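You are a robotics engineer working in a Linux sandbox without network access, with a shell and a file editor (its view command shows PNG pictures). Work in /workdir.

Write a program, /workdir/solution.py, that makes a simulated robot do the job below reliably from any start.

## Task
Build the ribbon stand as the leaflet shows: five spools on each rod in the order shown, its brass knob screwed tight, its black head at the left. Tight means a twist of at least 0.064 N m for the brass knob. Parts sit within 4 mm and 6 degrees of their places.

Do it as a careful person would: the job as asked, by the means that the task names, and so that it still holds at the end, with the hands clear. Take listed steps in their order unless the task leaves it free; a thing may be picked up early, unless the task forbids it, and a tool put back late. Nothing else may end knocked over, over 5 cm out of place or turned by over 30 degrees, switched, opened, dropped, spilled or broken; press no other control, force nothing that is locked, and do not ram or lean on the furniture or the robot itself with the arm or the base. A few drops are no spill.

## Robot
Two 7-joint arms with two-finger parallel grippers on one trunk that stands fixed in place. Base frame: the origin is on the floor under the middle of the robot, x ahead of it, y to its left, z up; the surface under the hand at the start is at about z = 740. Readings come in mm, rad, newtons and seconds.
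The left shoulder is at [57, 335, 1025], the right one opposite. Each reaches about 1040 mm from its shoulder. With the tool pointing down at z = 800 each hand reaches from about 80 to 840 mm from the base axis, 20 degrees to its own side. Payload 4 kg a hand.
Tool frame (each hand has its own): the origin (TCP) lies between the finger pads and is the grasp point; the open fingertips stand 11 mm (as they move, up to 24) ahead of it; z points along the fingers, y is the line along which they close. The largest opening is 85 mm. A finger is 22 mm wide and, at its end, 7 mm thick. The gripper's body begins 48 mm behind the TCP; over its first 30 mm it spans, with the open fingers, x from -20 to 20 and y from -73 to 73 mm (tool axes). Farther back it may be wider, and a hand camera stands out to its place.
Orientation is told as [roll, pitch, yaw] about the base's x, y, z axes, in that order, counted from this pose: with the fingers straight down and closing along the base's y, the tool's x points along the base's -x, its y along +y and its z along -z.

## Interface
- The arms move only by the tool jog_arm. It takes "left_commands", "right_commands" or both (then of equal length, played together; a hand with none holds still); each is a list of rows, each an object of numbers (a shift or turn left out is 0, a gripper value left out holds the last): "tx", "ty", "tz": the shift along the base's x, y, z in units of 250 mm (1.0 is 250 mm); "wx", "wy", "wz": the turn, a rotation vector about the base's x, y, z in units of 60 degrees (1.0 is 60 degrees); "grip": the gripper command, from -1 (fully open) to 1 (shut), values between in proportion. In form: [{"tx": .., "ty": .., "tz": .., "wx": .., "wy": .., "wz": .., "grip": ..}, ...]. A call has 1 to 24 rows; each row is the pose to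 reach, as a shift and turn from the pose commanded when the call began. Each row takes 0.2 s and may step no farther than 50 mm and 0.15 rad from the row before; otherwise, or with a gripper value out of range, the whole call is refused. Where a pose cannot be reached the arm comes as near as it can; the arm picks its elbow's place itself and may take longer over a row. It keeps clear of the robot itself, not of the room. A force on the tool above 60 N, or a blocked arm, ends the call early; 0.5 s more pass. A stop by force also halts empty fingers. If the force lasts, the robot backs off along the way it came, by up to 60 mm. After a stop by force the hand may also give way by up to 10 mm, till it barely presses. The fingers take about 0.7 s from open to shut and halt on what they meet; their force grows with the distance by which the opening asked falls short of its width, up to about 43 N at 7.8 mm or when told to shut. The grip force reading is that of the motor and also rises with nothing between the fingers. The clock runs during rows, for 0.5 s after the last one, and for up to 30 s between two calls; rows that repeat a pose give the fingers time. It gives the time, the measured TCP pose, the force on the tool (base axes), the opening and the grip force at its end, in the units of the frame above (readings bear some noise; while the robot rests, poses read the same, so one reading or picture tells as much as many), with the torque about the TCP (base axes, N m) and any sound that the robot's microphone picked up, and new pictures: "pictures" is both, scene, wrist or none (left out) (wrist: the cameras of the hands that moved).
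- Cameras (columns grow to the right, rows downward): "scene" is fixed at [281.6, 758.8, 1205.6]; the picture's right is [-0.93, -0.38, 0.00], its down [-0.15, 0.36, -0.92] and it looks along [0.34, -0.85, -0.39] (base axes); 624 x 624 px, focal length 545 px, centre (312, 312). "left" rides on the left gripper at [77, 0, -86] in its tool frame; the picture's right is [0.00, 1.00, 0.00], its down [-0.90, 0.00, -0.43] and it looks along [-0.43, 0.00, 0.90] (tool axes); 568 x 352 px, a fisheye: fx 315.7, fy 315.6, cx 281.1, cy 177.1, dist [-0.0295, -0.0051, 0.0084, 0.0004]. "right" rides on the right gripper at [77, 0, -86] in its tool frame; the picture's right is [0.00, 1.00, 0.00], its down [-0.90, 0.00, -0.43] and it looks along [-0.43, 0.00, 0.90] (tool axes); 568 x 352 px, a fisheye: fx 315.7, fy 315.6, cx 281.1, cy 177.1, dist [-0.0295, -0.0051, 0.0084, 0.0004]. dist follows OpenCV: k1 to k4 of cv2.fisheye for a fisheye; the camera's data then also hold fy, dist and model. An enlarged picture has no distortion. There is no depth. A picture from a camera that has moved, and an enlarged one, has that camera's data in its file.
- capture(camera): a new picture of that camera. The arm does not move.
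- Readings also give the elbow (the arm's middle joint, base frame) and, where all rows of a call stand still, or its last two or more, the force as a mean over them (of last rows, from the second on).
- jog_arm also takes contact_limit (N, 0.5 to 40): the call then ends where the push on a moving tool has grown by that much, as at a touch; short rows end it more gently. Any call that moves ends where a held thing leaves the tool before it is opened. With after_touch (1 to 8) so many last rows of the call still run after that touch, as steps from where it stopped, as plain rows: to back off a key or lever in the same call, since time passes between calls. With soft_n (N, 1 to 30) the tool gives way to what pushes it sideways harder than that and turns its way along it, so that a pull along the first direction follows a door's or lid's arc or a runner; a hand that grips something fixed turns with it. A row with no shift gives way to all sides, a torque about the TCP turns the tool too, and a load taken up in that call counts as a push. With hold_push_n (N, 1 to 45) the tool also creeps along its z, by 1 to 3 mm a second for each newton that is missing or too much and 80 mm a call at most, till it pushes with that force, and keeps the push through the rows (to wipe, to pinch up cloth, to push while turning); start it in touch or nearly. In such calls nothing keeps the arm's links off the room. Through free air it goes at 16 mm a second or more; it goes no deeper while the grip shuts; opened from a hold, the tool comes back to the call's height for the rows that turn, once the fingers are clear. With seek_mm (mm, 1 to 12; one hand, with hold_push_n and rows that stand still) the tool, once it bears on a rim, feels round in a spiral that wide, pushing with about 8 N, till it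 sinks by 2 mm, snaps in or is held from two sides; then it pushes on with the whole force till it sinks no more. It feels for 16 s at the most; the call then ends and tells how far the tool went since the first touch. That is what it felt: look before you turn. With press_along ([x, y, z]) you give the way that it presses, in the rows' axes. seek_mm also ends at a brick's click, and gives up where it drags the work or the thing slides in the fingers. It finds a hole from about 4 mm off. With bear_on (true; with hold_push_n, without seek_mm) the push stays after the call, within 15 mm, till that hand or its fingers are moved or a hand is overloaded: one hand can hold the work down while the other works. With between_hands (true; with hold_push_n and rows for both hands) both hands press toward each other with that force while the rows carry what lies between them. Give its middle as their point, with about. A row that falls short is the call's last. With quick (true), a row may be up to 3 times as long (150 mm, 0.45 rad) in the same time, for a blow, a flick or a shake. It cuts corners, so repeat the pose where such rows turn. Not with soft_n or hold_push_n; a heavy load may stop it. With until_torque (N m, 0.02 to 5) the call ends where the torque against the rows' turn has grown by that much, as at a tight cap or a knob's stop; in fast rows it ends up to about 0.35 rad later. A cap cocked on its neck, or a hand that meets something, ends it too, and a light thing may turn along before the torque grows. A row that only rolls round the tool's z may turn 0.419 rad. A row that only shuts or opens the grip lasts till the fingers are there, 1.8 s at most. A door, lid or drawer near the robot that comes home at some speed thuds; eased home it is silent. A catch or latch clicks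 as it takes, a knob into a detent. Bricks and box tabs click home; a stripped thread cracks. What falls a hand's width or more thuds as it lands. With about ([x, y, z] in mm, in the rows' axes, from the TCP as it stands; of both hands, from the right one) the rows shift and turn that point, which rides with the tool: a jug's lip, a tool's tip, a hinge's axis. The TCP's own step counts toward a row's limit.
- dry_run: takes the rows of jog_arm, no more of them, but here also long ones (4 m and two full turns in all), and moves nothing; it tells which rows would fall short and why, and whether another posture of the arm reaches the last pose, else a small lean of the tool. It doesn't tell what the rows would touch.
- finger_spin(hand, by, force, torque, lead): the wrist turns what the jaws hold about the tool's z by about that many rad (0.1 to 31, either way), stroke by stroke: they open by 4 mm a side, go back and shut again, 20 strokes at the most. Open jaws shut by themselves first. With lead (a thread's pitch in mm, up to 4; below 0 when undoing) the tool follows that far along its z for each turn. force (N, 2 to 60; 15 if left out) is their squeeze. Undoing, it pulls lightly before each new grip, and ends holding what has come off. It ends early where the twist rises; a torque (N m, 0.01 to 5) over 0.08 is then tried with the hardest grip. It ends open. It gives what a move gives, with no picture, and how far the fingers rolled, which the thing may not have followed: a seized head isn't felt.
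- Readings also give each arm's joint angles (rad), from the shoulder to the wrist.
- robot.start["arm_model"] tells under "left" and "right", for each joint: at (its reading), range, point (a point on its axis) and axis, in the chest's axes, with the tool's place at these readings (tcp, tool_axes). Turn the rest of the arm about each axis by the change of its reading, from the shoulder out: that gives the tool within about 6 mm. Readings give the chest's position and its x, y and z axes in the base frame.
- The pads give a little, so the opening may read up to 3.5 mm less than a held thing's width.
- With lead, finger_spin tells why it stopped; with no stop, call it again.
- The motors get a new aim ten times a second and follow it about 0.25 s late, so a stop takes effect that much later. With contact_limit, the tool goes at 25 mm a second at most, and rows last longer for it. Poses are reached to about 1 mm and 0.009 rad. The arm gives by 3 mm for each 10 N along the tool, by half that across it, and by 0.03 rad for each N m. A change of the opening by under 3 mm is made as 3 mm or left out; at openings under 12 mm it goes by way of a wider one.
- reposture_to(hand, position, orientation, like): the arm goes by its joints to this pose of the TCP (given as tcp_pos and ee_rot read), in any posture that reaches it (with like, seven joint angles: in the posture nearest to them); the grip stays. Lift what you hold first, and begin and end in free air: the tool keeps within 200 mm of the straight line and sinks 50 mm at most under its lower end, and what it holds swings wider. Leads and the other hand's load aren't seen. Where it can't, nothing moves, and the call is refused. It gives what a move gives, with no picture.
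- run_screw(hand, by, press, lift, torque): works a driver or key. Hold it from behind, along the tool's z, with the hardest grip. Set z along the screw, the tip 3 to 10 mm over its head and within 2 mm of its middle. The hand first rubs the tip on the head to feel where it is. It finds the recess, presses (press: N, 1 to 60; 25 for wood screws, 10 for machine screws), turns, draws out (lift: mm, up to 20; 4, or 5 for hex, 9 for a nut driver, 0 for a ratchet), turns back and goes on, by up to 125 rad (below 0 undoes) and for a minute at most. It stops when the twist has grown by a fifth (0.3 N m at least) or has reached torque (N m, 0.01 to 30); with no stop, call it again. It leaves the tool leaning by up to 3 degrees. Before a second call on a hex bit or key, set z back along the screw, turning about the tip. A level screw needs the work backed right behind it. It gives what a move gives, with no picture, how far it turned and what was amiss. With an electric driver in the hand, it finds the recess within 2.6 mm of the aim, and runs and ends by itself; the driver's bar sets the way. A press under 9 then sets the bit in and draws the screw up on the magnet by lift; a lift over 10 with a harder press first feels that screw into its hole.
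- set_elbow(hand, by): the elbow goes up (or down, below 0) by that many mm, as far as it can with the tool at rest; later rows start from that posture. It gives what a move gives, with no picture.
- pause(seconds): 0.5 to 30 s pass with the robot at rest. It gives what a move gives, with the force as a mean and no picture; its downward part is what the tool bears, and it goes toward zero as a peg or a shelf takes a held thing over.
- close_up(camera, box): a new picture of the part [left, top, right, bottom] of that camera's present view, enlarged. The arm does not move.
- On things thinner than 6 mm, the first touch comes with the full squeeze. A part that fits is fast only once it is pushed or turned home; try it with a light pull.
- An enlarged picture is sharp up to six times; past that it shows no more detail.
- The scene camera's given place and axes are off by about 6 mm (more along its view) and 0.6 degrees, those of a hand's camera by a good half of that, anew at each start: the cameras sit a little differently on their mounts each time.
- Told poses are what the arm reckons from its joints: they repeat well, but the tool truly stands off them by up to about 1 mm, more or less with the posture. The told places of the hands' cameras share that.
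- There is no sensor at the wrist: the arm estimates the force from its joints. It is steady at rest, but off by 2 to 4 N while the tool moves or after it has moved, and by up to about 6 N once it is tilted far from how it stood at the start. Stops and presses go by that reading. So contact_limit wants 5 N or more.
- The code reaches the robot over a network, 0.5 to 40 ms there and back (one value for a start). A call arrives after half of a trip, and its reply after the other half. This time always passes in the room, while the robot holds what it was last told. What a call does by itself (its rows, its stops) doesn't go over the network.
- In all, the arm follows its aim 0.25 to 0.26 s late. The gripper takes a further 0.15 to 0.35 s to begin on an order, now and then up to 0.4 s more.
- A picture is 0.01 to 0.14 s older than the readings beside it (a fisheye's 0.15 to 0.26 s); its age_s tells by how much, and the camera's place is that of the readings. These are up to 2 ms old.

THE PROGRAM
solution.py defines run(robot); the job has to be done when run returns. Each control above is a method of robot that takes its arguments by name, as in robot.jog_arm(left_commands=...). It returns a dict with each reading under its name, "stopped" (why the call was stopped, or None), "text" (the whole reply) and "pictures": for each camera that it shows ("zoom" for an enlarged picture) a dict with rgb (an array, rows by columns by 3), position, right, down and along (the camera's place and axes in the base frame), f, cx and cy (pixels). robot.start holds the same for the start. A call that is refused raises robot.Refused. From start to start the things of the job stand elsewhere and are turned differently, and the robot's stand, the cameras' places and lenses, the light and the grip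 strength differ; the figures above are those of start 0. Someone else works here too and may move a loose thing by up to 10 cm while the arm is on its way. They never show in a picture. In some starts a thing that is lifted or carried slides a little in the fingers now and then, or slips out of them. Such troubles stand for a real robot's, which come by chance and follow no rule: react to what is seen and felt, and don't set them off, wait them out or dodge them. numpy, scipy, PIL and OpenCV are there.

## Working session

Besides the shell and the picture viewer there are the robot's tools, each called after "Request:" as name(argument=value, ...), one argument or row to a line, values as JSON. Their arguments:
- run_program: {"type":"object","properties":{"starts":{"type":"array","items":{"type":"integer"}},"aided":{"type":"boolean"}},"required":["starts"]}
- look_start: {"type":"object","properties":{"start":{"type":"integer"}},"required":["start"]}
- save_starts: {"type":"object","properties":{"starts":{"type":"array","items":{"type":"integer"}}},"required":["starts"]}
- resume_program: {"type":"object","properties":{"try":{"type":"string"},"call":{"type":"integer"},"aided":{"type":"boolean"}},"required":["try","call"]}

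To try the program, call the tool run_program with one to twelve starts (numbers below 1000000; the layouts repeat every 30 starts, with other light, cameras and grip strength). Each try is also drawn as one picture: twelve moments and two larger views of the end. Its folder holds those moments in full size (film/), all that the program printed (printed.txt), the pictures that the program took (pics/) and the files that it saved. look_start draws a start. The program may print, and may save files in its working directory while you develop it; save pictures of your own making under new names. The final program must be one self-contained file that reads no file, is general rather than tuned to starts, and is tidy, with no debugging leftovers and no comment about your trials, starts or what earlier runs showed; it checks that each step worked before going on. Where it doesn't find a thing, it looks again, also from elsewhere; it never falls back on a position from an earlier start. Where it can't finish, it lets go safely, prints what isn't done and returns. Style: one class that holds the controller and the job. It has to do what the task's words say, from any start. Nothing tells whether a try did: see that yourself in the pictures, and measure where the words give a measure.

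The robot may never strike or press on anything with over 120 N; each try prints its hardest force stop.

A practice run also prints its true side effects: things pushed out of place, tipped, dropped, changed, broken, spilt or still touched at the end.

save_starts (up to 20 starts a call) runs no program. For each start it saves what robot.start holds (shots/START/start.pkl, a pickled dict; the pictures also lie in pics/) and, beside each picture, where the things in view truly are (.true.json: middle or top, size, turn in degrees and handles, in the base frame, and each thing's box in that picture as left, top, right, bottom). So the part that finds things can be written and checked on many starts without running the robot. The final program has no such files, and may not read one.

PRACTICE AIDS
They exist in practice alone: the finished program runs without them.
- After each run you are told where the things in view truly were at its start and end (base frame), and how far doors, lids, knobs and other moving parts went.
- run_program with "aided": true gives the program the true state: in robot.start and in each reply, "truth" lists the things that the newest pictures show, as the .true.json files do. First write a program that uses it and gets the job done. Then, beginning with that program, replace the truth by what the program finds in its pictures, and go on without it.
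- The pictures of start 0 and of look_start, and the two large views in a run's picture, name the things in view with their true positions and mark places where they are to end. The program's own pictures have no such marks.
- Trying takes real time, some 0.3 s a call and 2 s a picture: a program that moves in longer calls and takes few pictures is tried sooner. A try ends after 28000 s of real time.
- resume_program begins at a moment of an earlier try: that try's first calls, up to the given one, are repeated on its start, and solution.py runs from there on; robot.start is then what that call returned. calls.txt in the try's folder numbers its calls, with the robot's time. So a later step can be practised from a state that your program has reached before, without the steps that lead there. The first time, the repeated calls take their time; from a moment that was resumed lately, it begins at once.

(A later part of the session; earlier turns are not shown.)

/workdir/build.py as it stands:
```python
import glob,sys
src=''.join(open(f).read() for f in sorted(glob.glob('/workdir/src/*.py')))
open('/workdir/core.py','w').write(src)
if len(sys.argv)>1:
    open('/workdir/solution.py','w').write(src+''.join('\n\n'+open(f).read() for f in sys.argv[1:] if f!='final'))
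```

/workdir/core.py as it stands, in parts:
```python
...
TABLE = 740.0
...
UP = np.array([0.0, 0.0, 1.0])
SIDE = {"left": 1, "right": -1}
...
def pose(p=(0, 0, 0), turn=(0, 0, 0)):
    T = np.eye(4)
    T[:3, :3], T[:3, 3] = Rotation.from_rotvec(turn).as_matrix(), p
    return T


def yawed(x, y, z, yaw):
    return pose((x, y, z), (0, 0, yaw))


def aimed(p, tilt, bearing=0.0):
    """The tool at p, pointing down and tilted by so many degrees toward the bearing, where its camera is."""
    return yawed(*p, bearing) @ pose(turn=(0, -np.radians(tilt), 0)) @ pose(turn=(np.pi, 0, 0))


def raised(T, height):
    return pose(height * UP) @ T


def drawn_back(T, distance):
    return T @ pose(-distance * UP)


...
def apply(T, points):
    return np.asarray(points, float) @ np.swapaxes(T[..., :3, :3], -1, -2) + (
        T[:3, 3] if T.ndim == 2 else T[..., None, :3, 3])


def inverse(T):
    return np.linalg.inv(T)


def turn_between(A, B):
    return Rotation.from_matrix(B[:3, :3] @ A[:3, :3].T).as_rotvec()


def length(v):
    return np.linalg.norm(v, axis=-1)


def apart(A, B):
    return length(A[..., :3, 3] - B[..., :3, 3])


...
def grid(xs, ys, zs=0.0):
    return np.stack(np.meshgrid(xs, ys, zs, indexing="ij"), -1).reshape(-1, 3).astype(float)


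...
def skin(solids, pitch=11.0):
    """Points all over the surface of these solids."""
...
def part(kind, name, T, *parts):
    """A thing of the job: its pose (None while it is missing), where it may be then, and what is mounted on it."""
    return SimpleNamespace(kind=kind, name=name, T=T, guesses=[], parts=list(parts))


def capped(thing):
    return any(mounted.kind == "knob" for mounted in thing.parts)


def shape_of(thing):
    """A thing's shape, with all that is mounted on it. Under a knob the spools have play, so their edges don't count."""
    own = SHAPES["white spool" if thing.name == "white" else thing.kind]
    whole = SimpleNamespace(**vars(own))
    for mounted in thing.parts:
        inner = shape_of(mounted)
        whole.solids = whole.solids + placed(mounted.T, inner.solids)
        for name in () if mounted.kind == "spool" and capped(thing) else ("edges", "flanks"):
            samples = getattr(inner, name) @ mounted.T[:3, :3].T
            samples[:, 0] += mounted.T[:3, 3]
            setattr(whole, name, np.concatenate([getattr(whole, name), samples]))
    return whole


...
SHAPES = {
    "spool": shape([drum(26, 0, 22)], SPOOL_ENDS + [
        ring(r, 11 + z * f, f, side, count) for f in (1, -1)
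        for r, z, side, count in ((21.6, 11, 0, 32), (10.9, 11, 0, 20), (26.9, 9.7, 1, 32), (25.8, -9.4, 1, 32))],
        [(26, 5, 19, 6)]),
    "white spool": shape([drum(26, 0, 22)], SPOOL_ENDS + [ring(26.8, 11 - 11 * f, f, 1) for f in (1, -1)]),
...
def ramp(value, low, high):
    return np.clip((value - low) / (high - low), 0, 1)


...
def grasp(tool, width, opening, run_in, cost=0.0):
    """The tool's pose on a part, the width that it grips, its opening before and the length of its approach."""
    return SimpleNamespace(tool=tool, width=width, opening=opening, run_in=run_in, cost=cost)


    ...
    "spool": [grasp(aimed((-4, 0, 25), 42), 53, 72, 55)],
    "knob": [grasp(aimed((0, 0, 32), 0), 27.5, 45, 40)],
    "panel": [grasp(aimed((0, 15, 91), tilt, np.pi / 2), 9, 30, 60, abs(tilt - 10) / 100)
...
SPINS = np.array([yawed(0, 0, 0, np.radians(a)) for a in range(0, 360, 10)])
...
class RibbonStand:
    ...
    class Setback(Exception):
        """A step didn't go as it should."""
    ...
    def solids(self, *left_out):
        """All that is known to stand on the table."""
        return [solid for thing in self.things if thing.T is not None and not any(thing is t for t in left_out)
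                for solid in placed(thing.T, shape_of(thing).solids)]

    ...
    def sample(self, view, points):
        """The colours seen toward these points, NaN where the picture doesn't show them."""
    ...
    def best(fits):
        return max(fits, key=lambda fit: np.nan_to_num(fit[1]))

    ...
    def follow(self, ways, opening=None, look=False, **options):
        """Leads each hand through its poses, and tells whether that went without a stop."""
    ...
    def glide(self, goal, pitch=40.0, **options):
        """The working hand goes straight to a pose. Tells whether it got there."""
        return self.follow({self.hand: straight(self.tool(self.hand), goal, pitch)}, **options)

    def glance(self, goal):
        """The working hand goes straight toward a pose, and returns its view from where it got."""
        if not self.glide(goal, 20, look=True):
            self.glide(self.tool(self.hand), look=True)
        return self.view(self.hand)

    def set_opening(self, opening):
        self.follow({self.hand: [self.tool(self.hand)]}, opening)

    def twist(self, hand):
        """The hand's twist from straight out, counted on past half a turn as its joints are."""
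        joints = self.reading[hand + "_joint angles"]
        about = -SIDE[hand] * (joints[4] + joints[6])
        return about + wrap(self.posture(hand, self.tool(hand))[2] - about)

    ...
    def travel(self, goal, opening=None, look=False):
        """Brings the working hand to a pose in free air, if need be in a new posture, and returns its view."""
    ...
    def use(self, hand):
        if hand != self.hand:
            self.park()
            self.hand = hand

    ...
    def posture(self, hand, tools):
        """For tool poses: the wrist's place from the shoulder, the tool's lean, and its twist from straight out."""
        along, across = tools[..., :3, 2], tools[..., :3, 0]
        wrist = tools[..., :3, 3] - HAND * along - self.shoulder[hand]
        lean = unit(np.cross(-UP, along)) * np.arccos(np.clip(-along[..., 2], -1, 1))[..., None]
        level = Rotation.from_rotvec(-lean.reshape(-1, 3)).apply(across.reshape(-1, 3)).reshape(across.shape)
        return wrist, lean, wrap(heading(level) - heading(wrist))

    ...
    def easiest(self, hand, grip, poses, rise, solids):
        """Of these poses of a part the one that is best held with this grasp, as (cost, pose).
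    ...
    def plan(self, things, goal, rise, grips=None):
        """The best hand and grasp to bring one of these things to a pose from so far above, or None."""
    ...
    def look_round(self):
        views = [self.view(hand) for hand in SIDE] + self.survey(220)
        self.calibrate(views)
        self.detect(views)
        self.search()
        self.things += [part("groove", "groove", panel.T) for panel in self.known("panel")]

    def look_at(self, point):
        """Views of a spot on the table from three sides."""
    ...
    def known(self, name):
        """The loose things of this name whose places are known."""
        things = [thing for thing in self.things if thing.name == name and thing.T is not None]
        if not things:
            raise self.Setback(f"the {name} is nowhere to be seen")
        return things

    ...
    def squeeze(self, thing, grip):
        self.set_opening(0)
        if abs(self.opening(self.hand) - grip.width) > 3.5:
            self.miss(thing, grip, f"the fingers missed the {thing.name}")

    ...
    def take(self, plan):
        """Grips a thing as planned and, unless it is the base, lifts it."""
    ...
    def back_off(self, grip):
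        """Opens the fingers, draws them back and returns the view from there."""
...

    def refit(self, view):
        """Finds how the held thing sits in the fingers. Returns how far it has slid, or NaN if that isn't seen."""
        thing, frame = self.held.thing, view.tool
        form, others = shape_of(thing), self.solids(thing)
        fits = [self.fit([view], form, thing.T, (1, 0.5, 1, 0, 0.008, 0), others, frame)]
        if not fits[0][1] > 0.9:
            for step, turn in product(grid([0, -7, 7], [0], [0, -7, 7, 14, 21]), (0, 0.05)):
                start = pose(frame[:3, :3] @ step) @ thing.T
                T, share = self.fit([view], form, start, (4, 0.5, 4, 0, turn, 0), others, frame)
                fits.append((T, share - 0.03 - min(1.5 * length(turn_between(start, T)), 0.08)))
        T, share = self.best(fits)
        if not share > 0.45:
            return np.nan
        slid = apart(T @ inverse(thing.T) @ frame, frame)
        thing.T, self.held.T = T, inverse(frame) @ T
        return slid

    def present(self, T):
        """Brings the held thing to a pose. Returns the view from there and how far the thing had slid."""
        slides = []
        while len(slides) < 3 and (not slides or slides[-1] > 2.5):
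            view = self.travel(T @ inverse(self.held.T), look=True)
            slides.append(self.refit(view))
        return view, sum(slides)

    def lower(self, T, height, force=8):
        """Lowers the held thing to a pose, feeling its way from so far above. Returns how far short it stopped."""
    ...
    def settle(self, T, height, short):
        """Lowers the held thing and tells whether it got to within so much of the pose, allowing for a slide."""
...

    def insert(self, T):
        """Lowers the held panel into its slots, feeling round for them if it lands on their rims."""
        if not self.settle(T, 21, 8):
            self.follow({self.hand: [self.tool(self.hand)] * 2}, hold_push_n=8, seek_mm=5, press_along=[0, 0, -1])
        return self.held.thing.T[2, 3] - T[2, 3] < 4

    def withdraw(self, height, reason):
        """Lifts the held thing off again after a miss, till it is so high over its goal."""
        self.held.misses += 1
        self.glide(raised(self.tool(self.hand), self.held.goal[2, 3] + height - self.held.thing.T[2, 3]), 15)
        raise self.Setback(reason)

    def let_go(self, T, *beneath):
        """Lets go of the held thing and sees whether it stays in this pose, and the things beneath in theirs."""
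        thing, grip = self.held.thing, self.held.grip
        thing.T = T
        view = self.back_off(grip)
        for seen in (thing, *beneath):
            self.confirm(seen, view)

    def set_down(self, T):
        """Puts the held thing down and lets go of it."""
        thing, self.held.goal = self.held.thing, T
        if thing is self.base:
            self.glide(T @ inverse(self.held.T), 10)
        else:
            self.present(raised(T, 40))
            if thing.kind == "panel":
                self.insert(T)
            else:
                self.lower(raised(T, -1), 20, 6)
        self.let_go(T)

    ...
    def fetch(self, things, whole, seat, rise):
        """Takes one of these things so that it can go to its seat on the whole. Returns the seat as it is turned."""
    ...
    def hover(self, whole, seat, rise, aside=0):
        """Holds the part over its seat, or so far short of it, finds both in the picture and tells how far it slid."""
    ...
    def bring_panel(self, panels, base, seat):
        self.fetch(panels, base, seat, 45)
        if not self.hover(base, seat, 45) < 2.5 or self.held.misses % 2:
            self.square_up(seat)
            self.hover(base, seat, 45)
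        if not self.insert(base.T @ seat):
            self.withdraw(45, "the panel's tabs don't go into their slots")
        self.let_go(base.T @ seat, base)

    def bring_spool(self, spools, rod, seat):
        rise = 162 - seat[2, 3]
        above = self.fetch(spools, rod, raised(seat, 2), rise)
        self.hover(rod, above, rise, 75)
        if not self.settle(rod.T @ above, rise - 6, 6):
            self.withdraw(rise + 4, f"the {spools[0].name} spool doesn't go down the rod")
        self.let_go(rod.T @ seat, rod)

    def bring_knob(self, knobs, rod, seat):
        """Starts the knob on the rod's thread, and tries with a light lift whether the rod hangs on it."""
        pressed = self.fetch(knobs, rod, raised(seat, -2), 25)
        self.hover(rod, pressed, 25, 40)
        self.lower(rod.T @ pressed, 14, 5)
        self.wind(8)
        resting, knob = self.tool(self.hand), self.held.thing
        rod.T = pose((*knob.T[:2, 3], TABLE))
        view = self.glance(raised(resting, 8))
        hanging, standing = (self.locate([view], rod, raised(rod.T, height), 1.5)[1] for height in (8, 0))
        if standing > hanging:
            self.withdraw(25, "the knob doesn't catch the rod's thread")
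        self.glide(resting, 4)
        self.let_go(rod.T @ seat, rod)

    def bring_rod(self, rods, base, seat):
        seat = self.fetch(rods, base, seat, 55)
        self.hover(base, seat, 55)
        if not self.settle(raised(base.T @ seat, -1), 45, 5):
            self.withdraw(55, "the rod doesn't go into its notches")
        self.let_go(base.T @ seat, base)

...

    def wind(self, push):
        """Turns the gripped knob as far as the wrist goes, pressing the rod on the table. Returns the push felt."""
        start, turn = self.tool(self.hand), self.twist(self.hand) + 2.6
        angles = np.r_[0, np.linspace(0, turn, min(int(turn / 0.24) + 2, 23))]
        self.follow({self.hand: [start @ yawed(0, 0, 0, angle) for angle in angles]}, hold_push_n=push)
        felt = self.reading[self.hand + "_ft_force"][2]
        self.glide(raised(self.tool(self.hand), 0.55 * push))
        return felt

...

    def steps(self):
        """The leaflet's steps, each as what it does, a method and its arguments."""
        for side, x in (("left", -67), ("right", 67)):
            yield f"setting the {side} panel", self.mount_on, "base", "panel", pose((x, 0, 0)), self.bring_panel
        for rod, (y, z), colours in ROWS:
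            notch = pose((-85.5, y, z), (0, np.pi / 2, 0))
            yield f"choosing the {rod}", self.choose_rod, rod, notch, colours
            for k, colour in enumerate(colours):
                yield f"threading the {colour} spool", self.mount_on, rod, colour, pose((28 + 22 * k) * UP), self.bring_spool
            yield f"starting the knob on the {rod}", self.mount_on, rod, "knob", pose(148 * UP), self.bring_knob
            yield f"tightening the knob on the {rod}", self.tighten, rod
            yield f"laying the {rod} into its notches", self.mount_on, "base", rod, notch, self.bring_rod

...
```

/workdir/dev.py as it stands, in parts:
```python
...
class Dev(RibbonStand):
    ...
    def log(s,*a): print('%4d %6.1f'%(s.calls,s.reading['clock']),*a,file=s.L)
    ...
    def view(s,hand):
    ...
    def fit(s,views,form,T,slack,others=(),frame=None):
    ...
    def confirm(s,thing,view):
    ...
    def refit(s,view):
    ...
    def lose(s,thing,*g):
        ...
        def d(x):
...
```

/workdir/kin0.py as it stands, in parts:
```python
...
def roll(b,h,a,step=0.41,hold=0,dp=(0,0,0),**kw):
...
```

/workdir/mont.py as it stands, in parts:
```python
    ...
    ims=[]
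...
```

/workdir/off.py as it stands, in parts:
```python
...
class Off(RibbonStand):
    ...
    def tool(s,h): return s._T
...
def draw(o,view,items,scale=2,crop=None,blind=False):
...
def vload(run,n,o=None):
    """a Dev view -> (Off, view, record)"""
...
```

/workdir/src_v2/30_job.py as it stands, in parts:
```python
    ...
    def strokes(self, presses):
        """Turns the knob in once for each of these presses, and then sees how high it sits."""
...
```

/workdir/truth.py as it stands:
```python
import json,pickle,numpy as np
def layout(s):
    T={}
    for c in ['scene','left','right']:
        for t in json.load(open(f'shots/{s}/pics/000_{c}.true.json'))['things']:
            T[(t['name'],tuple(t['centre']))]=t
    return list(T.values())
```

```bash
cd /workdir; cat > t14.py <<'EOF'
from off import *
import sys
ims=[]
for a in sys.argv[1:]:
    run,n=a.split(':'); o,v,d=vload(run,int(n))
    items=[(shape_of(t),t.T,o.solids(t)) for t in o.things if t.T is not None and t.kind!='groove' and ((o.held and t is o.held.thing) or (not o.held and length((t.T-v.tool)[:2,3])<120))]
    ims.append(draw(o,v,items,scale=1.5))
    print(a,[(t['name'],t['centre'],t['yaw'],t.get('tilt')) for t in d['truth'] or [] if length(np.array(t['centre'])-v.tool[:3,3])<110])
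cv2.imwrite('v/a.png',np.vstack([np.hstack(ims[k:k+2]+[0*ims[0]]*(2-len(ims[k:k+2]))) for k in range(0,len(ims),2)]))
EOF
python3 t14.py 024_start7:63 024_start7:70 024_start12:72 024_start12:63
```

```text
024_start7:63 [('spool rod', [529.0, 35.0, 915.0], -10.0, 89), ('black ribbon spool', [532.0, 71.0, 914.0], 175.0, 89), ('blue ribbon spool', [530.0, 49.0, 914.0], 175.0, 89), ('purple ribbon spool', [528.0, 23.0, 917.0], -5.0, 90), ('pink ribbon spool', [526.0, 1.0, 917.0], -3.0, 90), ('white ribbon spool', [525.0, -21.0, 915.0], -3.0, 90), ('brass knob', [522.0, -46.0, 917.0], -4.0, 89)]
024_start7:70 [('spool rod', [528.0, 30.0, 918.0], -7.0, 89), ('black ribbon spool', [530.0, 67.0, 916.0], 176.0, 89), ('blue ribbon spool', [529.0, 45.0, 917.0], 176.0, 89), ('purple ribbon spool', [527.0, 19.0, 919.0], 5.0, 91), ('pink ribbon spool', [526.0, -4.0, 919.0], -5.0, 91), ('white ribbon spool', [525.0, -26.0, 918.0], -4.0, 91), ('brass knob', [523.0, -51.0, 919.0], -3.0, 89)]
024_start12:72 [('spool rod', [587.0, -24.0, 862.0], -67.0, 90), ('black ribbon spool', [621.0, -10.0, 861.0], -68.0, 90), ('blue ribbon spool', [601.0, -19.0, 861.0], -68.0, 90), ('purple ribbon spool', [576.0, -29.0, 861.0], -68.0, 90), ('pink ribbon spool', [556.0, -37.0, 860.0], -68.0, 90), ('white ribbon spool', [535.0, -45.0, 860.0], 112.0, 90), ('brass knob', [512.0, -55.0, 862.0], -68.0, 90)]
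024_start12:63 [('pink ribbon spool', [412.0, 249.0, 845.0], -131.0, 0), ('white ribbon spool', [413.0, 249.0, 867.0], 133.0, 0), ('brass knob', [413.0, 248.0, 915.0], -146.0, 1)]
```

View /workdir/v/a.png

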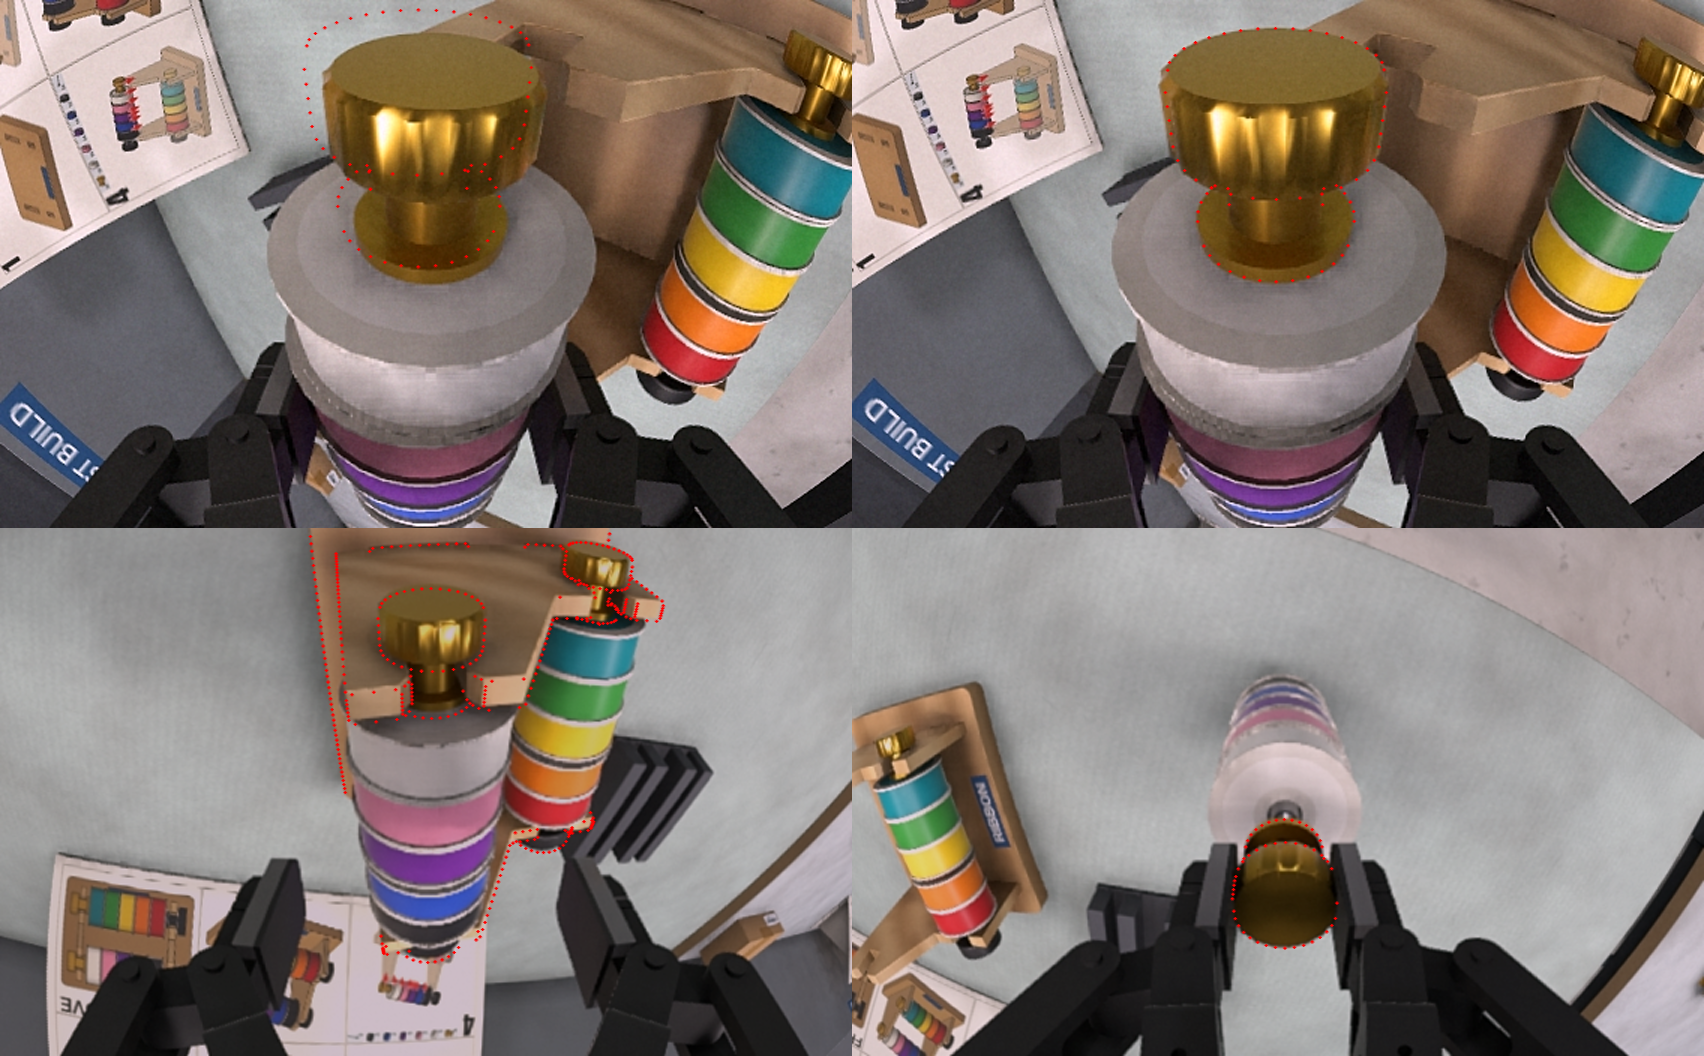

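```bash
cd /workdir; awk '$1>=104 && $1<=120' runs/024_start7/log.txt | sed 's/  */ /g; s/\[ /[/g' | cut -c1-190; echo; awk '$1>=45 && $1<=55' runs/024_start7/log.txt | sed 's/  */ /g; s/\[ /[/g' | cut -c1-150; head -30 runs/024_start7/calls.txt | cut -c1-150
```

```text
 104 245.0 l n4 err [-0.8 -0.2 0.2] [0 0 0] p [501 210 962] q [-0.5 0.9 -1.4 1.6 0.9 1.4 1.9] ez 1302 F [-0.8, -0.6, 0.7] Tz 0.06 w 45.2 
 104 245.0 confirm v34 knob +0 share0 0.82 max 0.82 [-1.1 -1.7 0. ] TRUTH [89.7 -232.6 148. ] yaw 0.0 -58.0 tilt 0.0 0
 104 245.0 confirm v34 front rod +5 share0 0.68 max 0.68 [-1.2 -1.9 0. ] TRUTH [-0.4 -0.7 0. ] yaw 0.0 150.0 tilt 0.0 0
 104 245.0 > tighten front rod
 105 248.3 l p [500 210 962] q [0.1 0.4 -0.2 1.6 0.1 1.1 2.5] ez 1407 F [0.4, 0.2, 0.3] Tz 0.1 w 45.2 left hand out of reach, approached as far as the arm can: row 1
 106 252.9 l n20 err [0.8 -0.1 -0.1] [1 -2 7] p [501 208 958] q [0.4 0.4 0.2 1.6 -0.1 1.1 0.7] ez 1406 F [-1.7, 0.2, 1.1] Tz 0.0 w 45.2 
 106 252.9 confirm v35 front rod +6 share0 0.93 max 0.93 [0.4 0.8 0. ] TRUTH [-0.1 0. 0. ] yaw -50.0 150.0 tilt 0.0 0
 107 255.0 l n5 err [0.3 0.1 -0.3] [1 -2 -2] p [501 209 918] q [0.4 0.5 0.2 1.7 -0.1 1. 0.7] ez 1398 F [0.3, 0.2, 0.8] Tz 0.0 w 45.2 
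 108 258.5 l n14 err [-0.6 -0.3 0.1] [-3 -3 6] p [501 209 918] q [0.9 0.7 1.1 1.7 -0.6 1.2 -2. ] ez 1353 F [-0.8, 0.2, 1.2] Tz 0.0 w 45.2 
 109 260.3 l n1 err [0.1 0.3 0.2] [1 1 -7] p [501 209 918] q [0.9 0.7 1.1 1.7 -0.6 1.2 -2. ] ez 1353 F [-0.1, 0.5, 1.2] Tz 0.08 w 27.5 
 109 260.3 > wind 15
 110 268.9 l n24 err [1.9 -0.5 -3. ] [1 -6 1] p [503 209 915] q [0. 0.5 -0.4 1.7 0.2 1. 2.4] ez 1393 F [-0.5, 1.3, 15.3] Tz 0.08 w 27.5 
 111 269.6 l n1 err [-1.5 0.4 -7.9] [2 8 0] p [501 209 916] q [0. 0.5 -0.4 1.7 0.2 1. 2.4] ez 1392 F [0.6, 0.4, 1.1] Tz -0.07 w 27.5 
 111 269.6 < wind 15.3
 112 270.7 l n1 err [0.1 -0.1 0. ] [0 0 -2] p [501 209 916] q [0. 0.5 -0.4 1.7 0.2 1. 2.4] ez 1392 F [0.3, 0.5, 1.0] Tz -0.08 w 38.5 
 113 276.0 l n21 err [-0.9 0. -0.3] [-1 -3 9] p [500 209 918] q [0.9 0.6 1. 1.7 -0.6 1.1 -2.1] ez 1364 F [-0.6, 0.3, 0.7] Tz -0.11 w 38.5 
 114 277.3 l n1 err [0. 0.2 1.3] [-2 2 -11] p [500 209 919] q [0.9 0.6 1. 1.7 -0.6 1.1 -2.1] ez 1365 F [-0.6, 0.0, 0.4] Tz -0.1 w 27.5 
 114 277.3 > wind 15
 115 285.9 l n24 err [2.1 -0.4 -2.8] [-2 -2 7] p [502 209 916] q [-0. 0.5 -0.4 1.7 0.3 1. 2.4] ez 1390 F [-0.3, 0.8, 13.1] Tz 0.02 w 27.2 
 116 286.6 l n1 err [-1.4 0.6 -8.1] [-3 4 -1] p [501 209 916] q [-0. 0.5 -0.5 1.7 0.3 1. 2.4] ez 1390 F [1.2, 0.4, 0.2] Tz -0.02 w 27.2 
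 116 286.6 < wind 13.1
 117 287.7 l n1 err [0. 0. 0.] [0 1 0] p [501 209 916] q [-0. 0.5 -0.5 1.7 0.3 1. 2.4] ez 1390 F [0.7, 0.4, -0.1] Tz -0.02 w 38.0 
 118 293.0 l n21 err [-0.4 -0.5 0. ] [4 -4 2] p [501 209 918] q [0.8 0.6 0.9 1.7 -0.5 1.1 -2.1] ez 1371 F [-0.5, -1.5, 1.2] Tz -0.03 w 38.0 
 119 294.1 l n1 err [0.1 0. 0.2] [0 0 -2] p [501 209 918] q [0.8 0.6 0.9 1.7 -0.5 1.1 -2.1] ez 1371 F [-0.3, -1.5, 1.3] Tz -0.03 w 27.5 
 119 294.1 > wind 15
 120 302.7 l n24 err [1.6 -0.5 -2.4] [-1 -8 0] p [502 208 916] q [-0.1 0.5 -0.5 1.7 0.3 1. 2.3] ez 1388 F [-0.9, -0.2, 14.5] Tz 0.02 w 27.2 

 45 106.5 r n5 err [0.6 -0.2 0.2] [0 0 0] p [460 194 836] q [1.6 0.9 0.7 1.7 0. 0.2 -0.9] ez 1279 F [1.0, 0.2, 0.1] Tz -0.23 w 72.0 
 45 106.5 confirm v18 red +0 share0 0.88 max 0.88 [-1.1 0.1 0. ] TRUTH [0.1 -1.1 0. ] yaw 0.0 159.0 tilt 0.0 0
 45 106.5 confirm v18 front rod +0 share0 0.97 max 0.97 [0.3 0. 0. ] TRUTH [-0.5 -1.1 0. ] yaw 0.0 153.0 tilt 0.0 0
 45 106.5 > mount_on front rod orange . .
 45 106.5 > take orange right cost 1.22 tilt 42
 46 111.5 r n20 err [0.2 0.1 0.1] [2 -1 0] p [683 -152 806] q [-0.4 1. -0.7 1.7 0.3 0.1 0.7] ez 1247 F [-0.1, -0.7, -0.1] Tz -0.12 w 72.0 
 46 111.5 confirm v19 orange +0 share0 0.91 max 0.91 [-0.3 -0.8 0. ] TRUTH [-1.5 -1.1 0. ] yaw 50.0 127.0 tilt 0.0 0
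 47 114.2 r n6 err [-0.6 0.3 -0.8] [0 0 0] p [705 -124 764] q [-0.3 1.1 -0.7 1.6 0.3 0.1 0.7] ez 1211 F [0.5, -1.0, 0.7] Tz 0.09 w 72.0 
 48 115.8 r n1 err [0.3 -0.5 0.5] [0 0 0] p [706 -124 765] q [-0.3 1.1 -0.7 1.6 0.3 0.1 0.7] ez 1212 F [0.1, -0.8, 1.1] Tz 0.0 w 52.5 
 49 117.2 r n4 err [0. 0. 0.2] [0 0 0] p [706 -124 810] q [-0.3 1. -0.7 1.6 0.3 0.2 0.7] ez 1243 F [0.6, 0.9, -1.0] Tz -0.4 w 52.5 
 50 122.2 r n18 err [0.4 0.2 0.2] [-1 -3 5] p [425 181 929] q [1.7 0.7 0.8 1.7 0.1 0.3 -0.9] ez 1340 F [1.1, -0.6, 0.1] Tz -0.04 w 52.5 
 50 122.2 refit v20 orange 0.8 share0 0.98 max 0.98 [0.8 0.1 -0.3] [0 0 0] TRUTH [-0.2 -0.6 1. ] yaw 20.3 97.0 tilt 0.2 0
 50 122.2 confirm v20 front rod +1 share0 0.88 max 0.88 [-1.2 -0.2 0. ] TRUTH [-1.7 -1.3 0. ] yaw 0.0 153.0 tilt 0.0 0
 50 122.2 > lower . 106.0
 51 123.4 r n3 err [-0.5 -0.2 -0.2] [1 2 1] p [493 206 929] q [1.5 0.8 0.7 1.5 0.1 0.4 -0.8] ez 1324 F [-0.1, 0.5, 0.9] Tz -0.36 w 52.5 
 52 124.1 r n1 err [0.1 -0.1 -0.4] [0 0 0] p [494 206 922] q [1.5 0.8 0.7 1.5 0.1 0.4 -0.8] ez 1320 F [0.3, 0.8, 0.9] Tz -0.23 w 52.5 
 53 129.0 r n22 err [0.5 -0.1 -0.1] [-1 -1 -2] p [494 206 816] q [1.5 1. 0.7 1.6 0. 0.2 -0.9] ez 1258 F [0.8, 0.4, 2.1] Tz 0.01 w 52.5 
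 53 129.0 < lower -0.1
 54 130.3 r n1 err [0. -0.1 0.1] [0 0 0] p [494 206 816] q [1.5 1. 0.7 1.6 0. 0.2 -0.9] ez 1259 F [0.7, 0.4, 2.1] Tz 0.02 w 72.5 
 55 131.8 r n5 err [-0.4 -0.2 -0.1] [0 0 0] p [459 193 857] q [1.6 0.9 0.7 1.7 0. 0.2 -0.9] ez 1293 F [1.6, -0.6, 0.8] Tz -0.06 w 72.5 
 55 131.8 confirm v21 orange +0 share0 0.88 max 0.88 [0.6 -0.1 0. ] TRUTH [-0. -1.4 0. ] yaw 0.0 96.0 tilt 0.0 0
 55 131.8 confirm v21 front rod +1 share0 0.75 max 0.75 [1.2 0. 0. ] TRUTH [-0.5 -1.3 0. ] yaw 0.0 153.0 tilt 0.0 0
 55 131.8 > mount_on front rod yellow . .
 55 131.8 > take yellow right cost 1.53 tilt 42
1 4.6 s jog_arm
2 8.5 s jog_arm
3 10.5 s jog_arm
4 13.0 s jog_arm
5 30.2 s jog_arm
6 33.1 s jog_arm
7 34.4 s jog_arm
8 35.7 s jog_arm
9 38.6 s jog_arm
10 40.5 s jog_arm
11 41.6 s jog_arm
12 42.3 s jog_arm
13 44.3 s jog_arm
14 45.4 s jog_arm
15 46.3 s jog_arm
16 47.4 s jog_arm
17 48.5 s jog_arm
18 49.9 s jog_arm
19 50.6 s jog_arm
20 51.7 s jog_arm
21 53.2 s jog_arm
22 54.5 s jog_arm
23 56.0 s jog_arm
24 59.1 s jog_arm
25 62.0 s jog_arm
26 63.3 s jog_arm
27 64.6 s jog_arm
28 67.8 s jog_arm
29 68.5 s jog_arm
30 69.6 s jog_arm
```

```bash
cd /workdir; cat > ed.py <<'EOF'
def sub(f,a,b):
    f='/workdir/'+(f if '/' in f or f.endswith('.py') else 'src/'+dict(h='00_head',e='10_eyes',f='12_find',a='15_arms',p='20_plan',j='30_job')[f]+'.py')
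    s=open(f).read(); assert s.count(a)==1,(f,s.count(a),a); open(f,'w').write(s.replace(a,b))
def between(f,a,b,new):
    f='/workdir/'+(f if '/' in f or f.endswith('.py') else 'src/'+dict(h='00_head',e='10_eyes',f='12_find',a='15_arms',p='20_plan',j='30_job')[f]+'.py')
    s=open(f).read(); assert s.count(a)==1,(f,s.count(a),a); i=s.index(a); k=s.index(b,i+len(a)) if b else len(s); open(f,'w').write(s[:i]+new+s[k:])
EOF
python3 - <<'EOF'
from ed import *
sub('h','''        for name in () if mounted.kind == "spool" and capped(thing) else ("edges", "flanks"):''','''        for name in ("flanks",) if mounted.kind == "spool" and capped(thing) else ("edges", "flanks"):''')
sub('h','grasp(aimed((0, 0, 32), 0), 27.5, 45, 40)','grasp(aimed((0, 0, 27), 0), 27.5, 45, 45)')
between('j','    def refit(self, view):','    def present(','''    def refit(self, view):
        """Finds how the held thing sits in the fingers. Returns how far it has slid, or NaN if that isn't seen."""
        thing, frame = self.held.thing, view.tool
        form, others, wobble = shape_of(thing), self.solids(thing), 0.03 * capped(thing)
        fits = [self.fit([view], form, thing.T, (1, 0.5, 1, 0, 0.008, wobble), others, frame)]
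        if not fits[0][1] > 0.9:
            for step, turn in product(grid([0, -7, 7], [0], [0, -7, 7, 14, 21]), (0, 0.05)):
                start = pose(frame[:3, :3] @ step) @ thing.T
                T, share = self.fit([view], form, start, (4, 0.5, 4, 0, turn, wobble), others, frame)
                fits.append((T, share - 0.03 - min(1.5 * abs(turn_between(start, T) @ frame[:3, 1]), 0.08)))
        T, share = self.best(fits)
        if not share > 0.45:
            return np.nan
        slid = apart(T @ inverse(thing.T) @ frame, frame)
        thing.T, self.held.T = T, inverse(frame) @ T
        return slid

''')
between('j','    def insert(self, T):','    def set_down(','''    def insert(self, T):
        """Lowers the held panel into its slots. After two misses it feels round for them."""
        if not self.settle(T, 21, 8) and self.held.misses > 1:
            self.follow({self.hand: [self.tool(self.hand)] * 2}, hold_push_n=8, seek_mm=5, press_along=[0, 0, -1])
        if self.held.thing.T[2, 3] - T[2, 3] > 5:
            self.withdraw(45, "the panel's tabs don't go into their slots")

    def withdraw(self, height, reason):
        """Lifts the held thing off again after a miss, till it is so high over its goal."""
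        self.held.misses += 1
        self.glide(raised(self.tool(self.hand), self.held.goal[2, 3] + height - self.held.thing.T[2, 3]), 15)
        raise self.Setback(reason)

    def let_go(self, T):
        """Lets go of the held thing and sees whether it stays in this pose."""
        thing = self.held.thing
        thing.T = T
        self.confirm(thing, self.back_off(self.held.grip))

''')
sub('j','''        if not self.insert(base.T @ seat):
            self.withdraw(45, "the panel's tabs don't go into their slots")
        self.let_go(base.T @ seat, base)''','''        self.insert(base.T @ seat)
        self.let_go(base.T @ seat)''')
sub('j','''doesn't go down the rod")
        self.let_go(rod.T @ seat, rod)''','''doesn't go down the rod")
        self.let_go(rod.T @ seat)''')
sub('j','self.let_go(base.T @ seat, base)','self.let_go(base.T @ seat)')
between('j','    def bring_knob(','    def bring_rod(','''    def bring_knob(self, knobs, rod, seat):
        pressed = self.fetch(knobs, rod, raised(seat, -2), 25)
        self.hover(rod, pressed, 25, 40)
        self.lower(rod.T @ pressed, 14, 5)
        self.wind(self.tool(self.hand), 8)
        if not self.hangs(rod):
            self.withdraw(25, "the knob doesn't catch the rod's thread")
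        self.let_go(rod.T @ seat)

    def hangs(self, rod):
        """Tries with a light lift whether the rod comes along with the knob in the fingers."""
        tool, points = self.tool(self.hand), apply(rod.T, skin(shape_of(rod).solids, 3))
        before, after = self.sample(self.glance(tool), points), self.glance(raised(tool, 8))
        self.glide(tool, 4)
        hanging, standing = (np.nanmean(ramp(length(self.sample(after, points + height * UP) - before), 0.08, 0.4))
                             for height in (8, 0))
        return not standing < hanging

''')
between('j','    def wind(self, push):','    def steps(','''    def roll(self, tool, twist, **options):
        """Rolls the hand about the axis of this tool pose, up to this twist."""
        now, own = self.twist(self.hand), self.posture(self.hand, tool)[2]
        twists = np.r_[now, np.linspace(now, twist, min(int(abs(twist - now) / 0.25) + 2, 23))]
        self.follow({self.hand: [tool @ yawed(0, 0, 0, own - value) for value in twists]}, **options)

    def wind(self, tool, push):
        """Turns the gripped knob as far as the wrist goes, pressing the rod on the table. Returns the push felt."""
        self.roll(tool, -2.6, hold_push_n=push)
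        felt = self.reading[self.hand + "_ft_force"][2]
        self.glide(raised(self.tool(self.hand), 0.55 * push))
        return felt

    def tighten(self, name):
        """Screws the knob down in strokes. The table's friction holds the pressed rod till the knob is tight."""
        rod, = self.known(name)
        grip = grasp(aimed((0, 0, 178), 0), 27.5, 45, 40)
        cost, T, hand = min(((*self.easiest(hand, grip, rod.T @ SPINS, 1, self.solids(rod)), hand) for hand in SIDE),
                            key=lambda option: option[0] + 0.5 * (option[2] != self.hand))
        if T is None:
            raise self.Setback("the knob is out of reach")
        self.use(hand)
        rod.T = T
        self.grip(rod, grip)
        tool, pushes = rod.T @ grip.tool, []
        while len(pushes) < 14 and (sum(push > 5 for push in pushes) < 8 or pushes[-1] < 12):
            self.roll(tool, 2.6)
            self.squeeze(rod, grip)
            pushes.append(self.wind(tool, 15))
            self.set_opening(38)
        views = [self.back_off(grip)]
        self.roll(drawn_back(tool, grip.run_in), 0, look=True)
        views.append(self.view(hand))
        knob, share = self.fit(views, SHAPES["knob"], rod.T @ pose(145 * UP), (3, 3, 5, 0, 0, 0))
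        if pushes[-1] < 12 or not share > 0.4 or knob[2, 3] > TABLE + 145.5:
            raise self.Setback("the knob doesn't screw down")
        rod.T, rod.parts[-1].T = pose((*knob[:2, 3], TABLE)), pose(143 * UP)

''')
EOF
cat > e13.py <<'EOF'
def run(robot):
    s=Dev(robot); rng=np.random.default_rng(int(abs(robot.start['truth'][0]['centre'][1])))
    def drop(thing,T):
        s.travel(T@inverse(s.held.T)); g=s.held.grip; s.held=None; s.set_opening(g.opening); s.glide(drawn_back(s.tool(s.hand),30))
        s.lose(thing); r=robot.capture(camera='scene')
        key=dict(panel='panel',knob='knob').get(thing.kind,thing.name+' ribbon')
        ts=[t for t in r['truth'] if key in t['name']]; t=min(ts,key=lambda t:length(t['centre'][:2]-T[:2,3]))
        V=s.look_at(T[:3,3] if length(t['centre'][:2]-T[:2,3])<120 else np.array(t['centre']))
        line='%s from %s -> %s tilt %s views %s'%(thing.name,np.round(T[:3,3]),t['centre'],t.get('tilt'),[v.n for v in V]); s.log('DROP',line); print(line)
        s.things=[x for x in s.things if x is not thing]+[part('groove','groove',pose((*t['centre'][:2],TABLE+10)))]
    try:
        s.look_round(); base=s.base
        for k,name in enumerate(('white','black','red','yellow')):
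            th=s.known(name)[0]; goal=raised(th.T,27)@pose(turn=(0,np.pi/2,0))@pose(-11*UP)
            if k<3:
                plans=[p for p in (s.plan([th],pose((*th.T[:2,3],TABLE+30))@yawed(0,0,0,a)@pose(turn=(0,np.pi/2,0))@pose(-11*UP),30) for a in rng.uniform(0,6.3,4)) if p]
                if not plans: continue
                p=min(plans,key=lambda p:p.cost); s.take(p); drop(th,p.goal)
            else:
                p=s.plan([th],raised(th.T,1),30); s.take(p); drop(th,raised(p.goal,160)@pose(turn=(0,0.2,0)))
        for k,th in enumerate(s.known('knob')):
            p=s.plan([th],raised(th.T,1),30); s.take(p); drop(th,raised(p.goal,(170,40)[k])@pose(turn=(0,(-0.3,-0.9)[k],0)))
        for k in range(2):
            seat=pose((67*(2*k-1),0,0)); s.fetch(s.known('panel'),base,seat,45); th=s.held.thing
            drop(th,raised(base.T@seat,50)@pose((6,0,0)) if k else raised(pose(0.5*((base.T@seat)[:3,3]-th.T[:3,3]))@th.T,40))
    except Exception as e:
        s.log(_tb.format_exc()); print('EXC',repr(e))
EOF
python3 build.py dev.py e13.py
```

```text
(no output)
```

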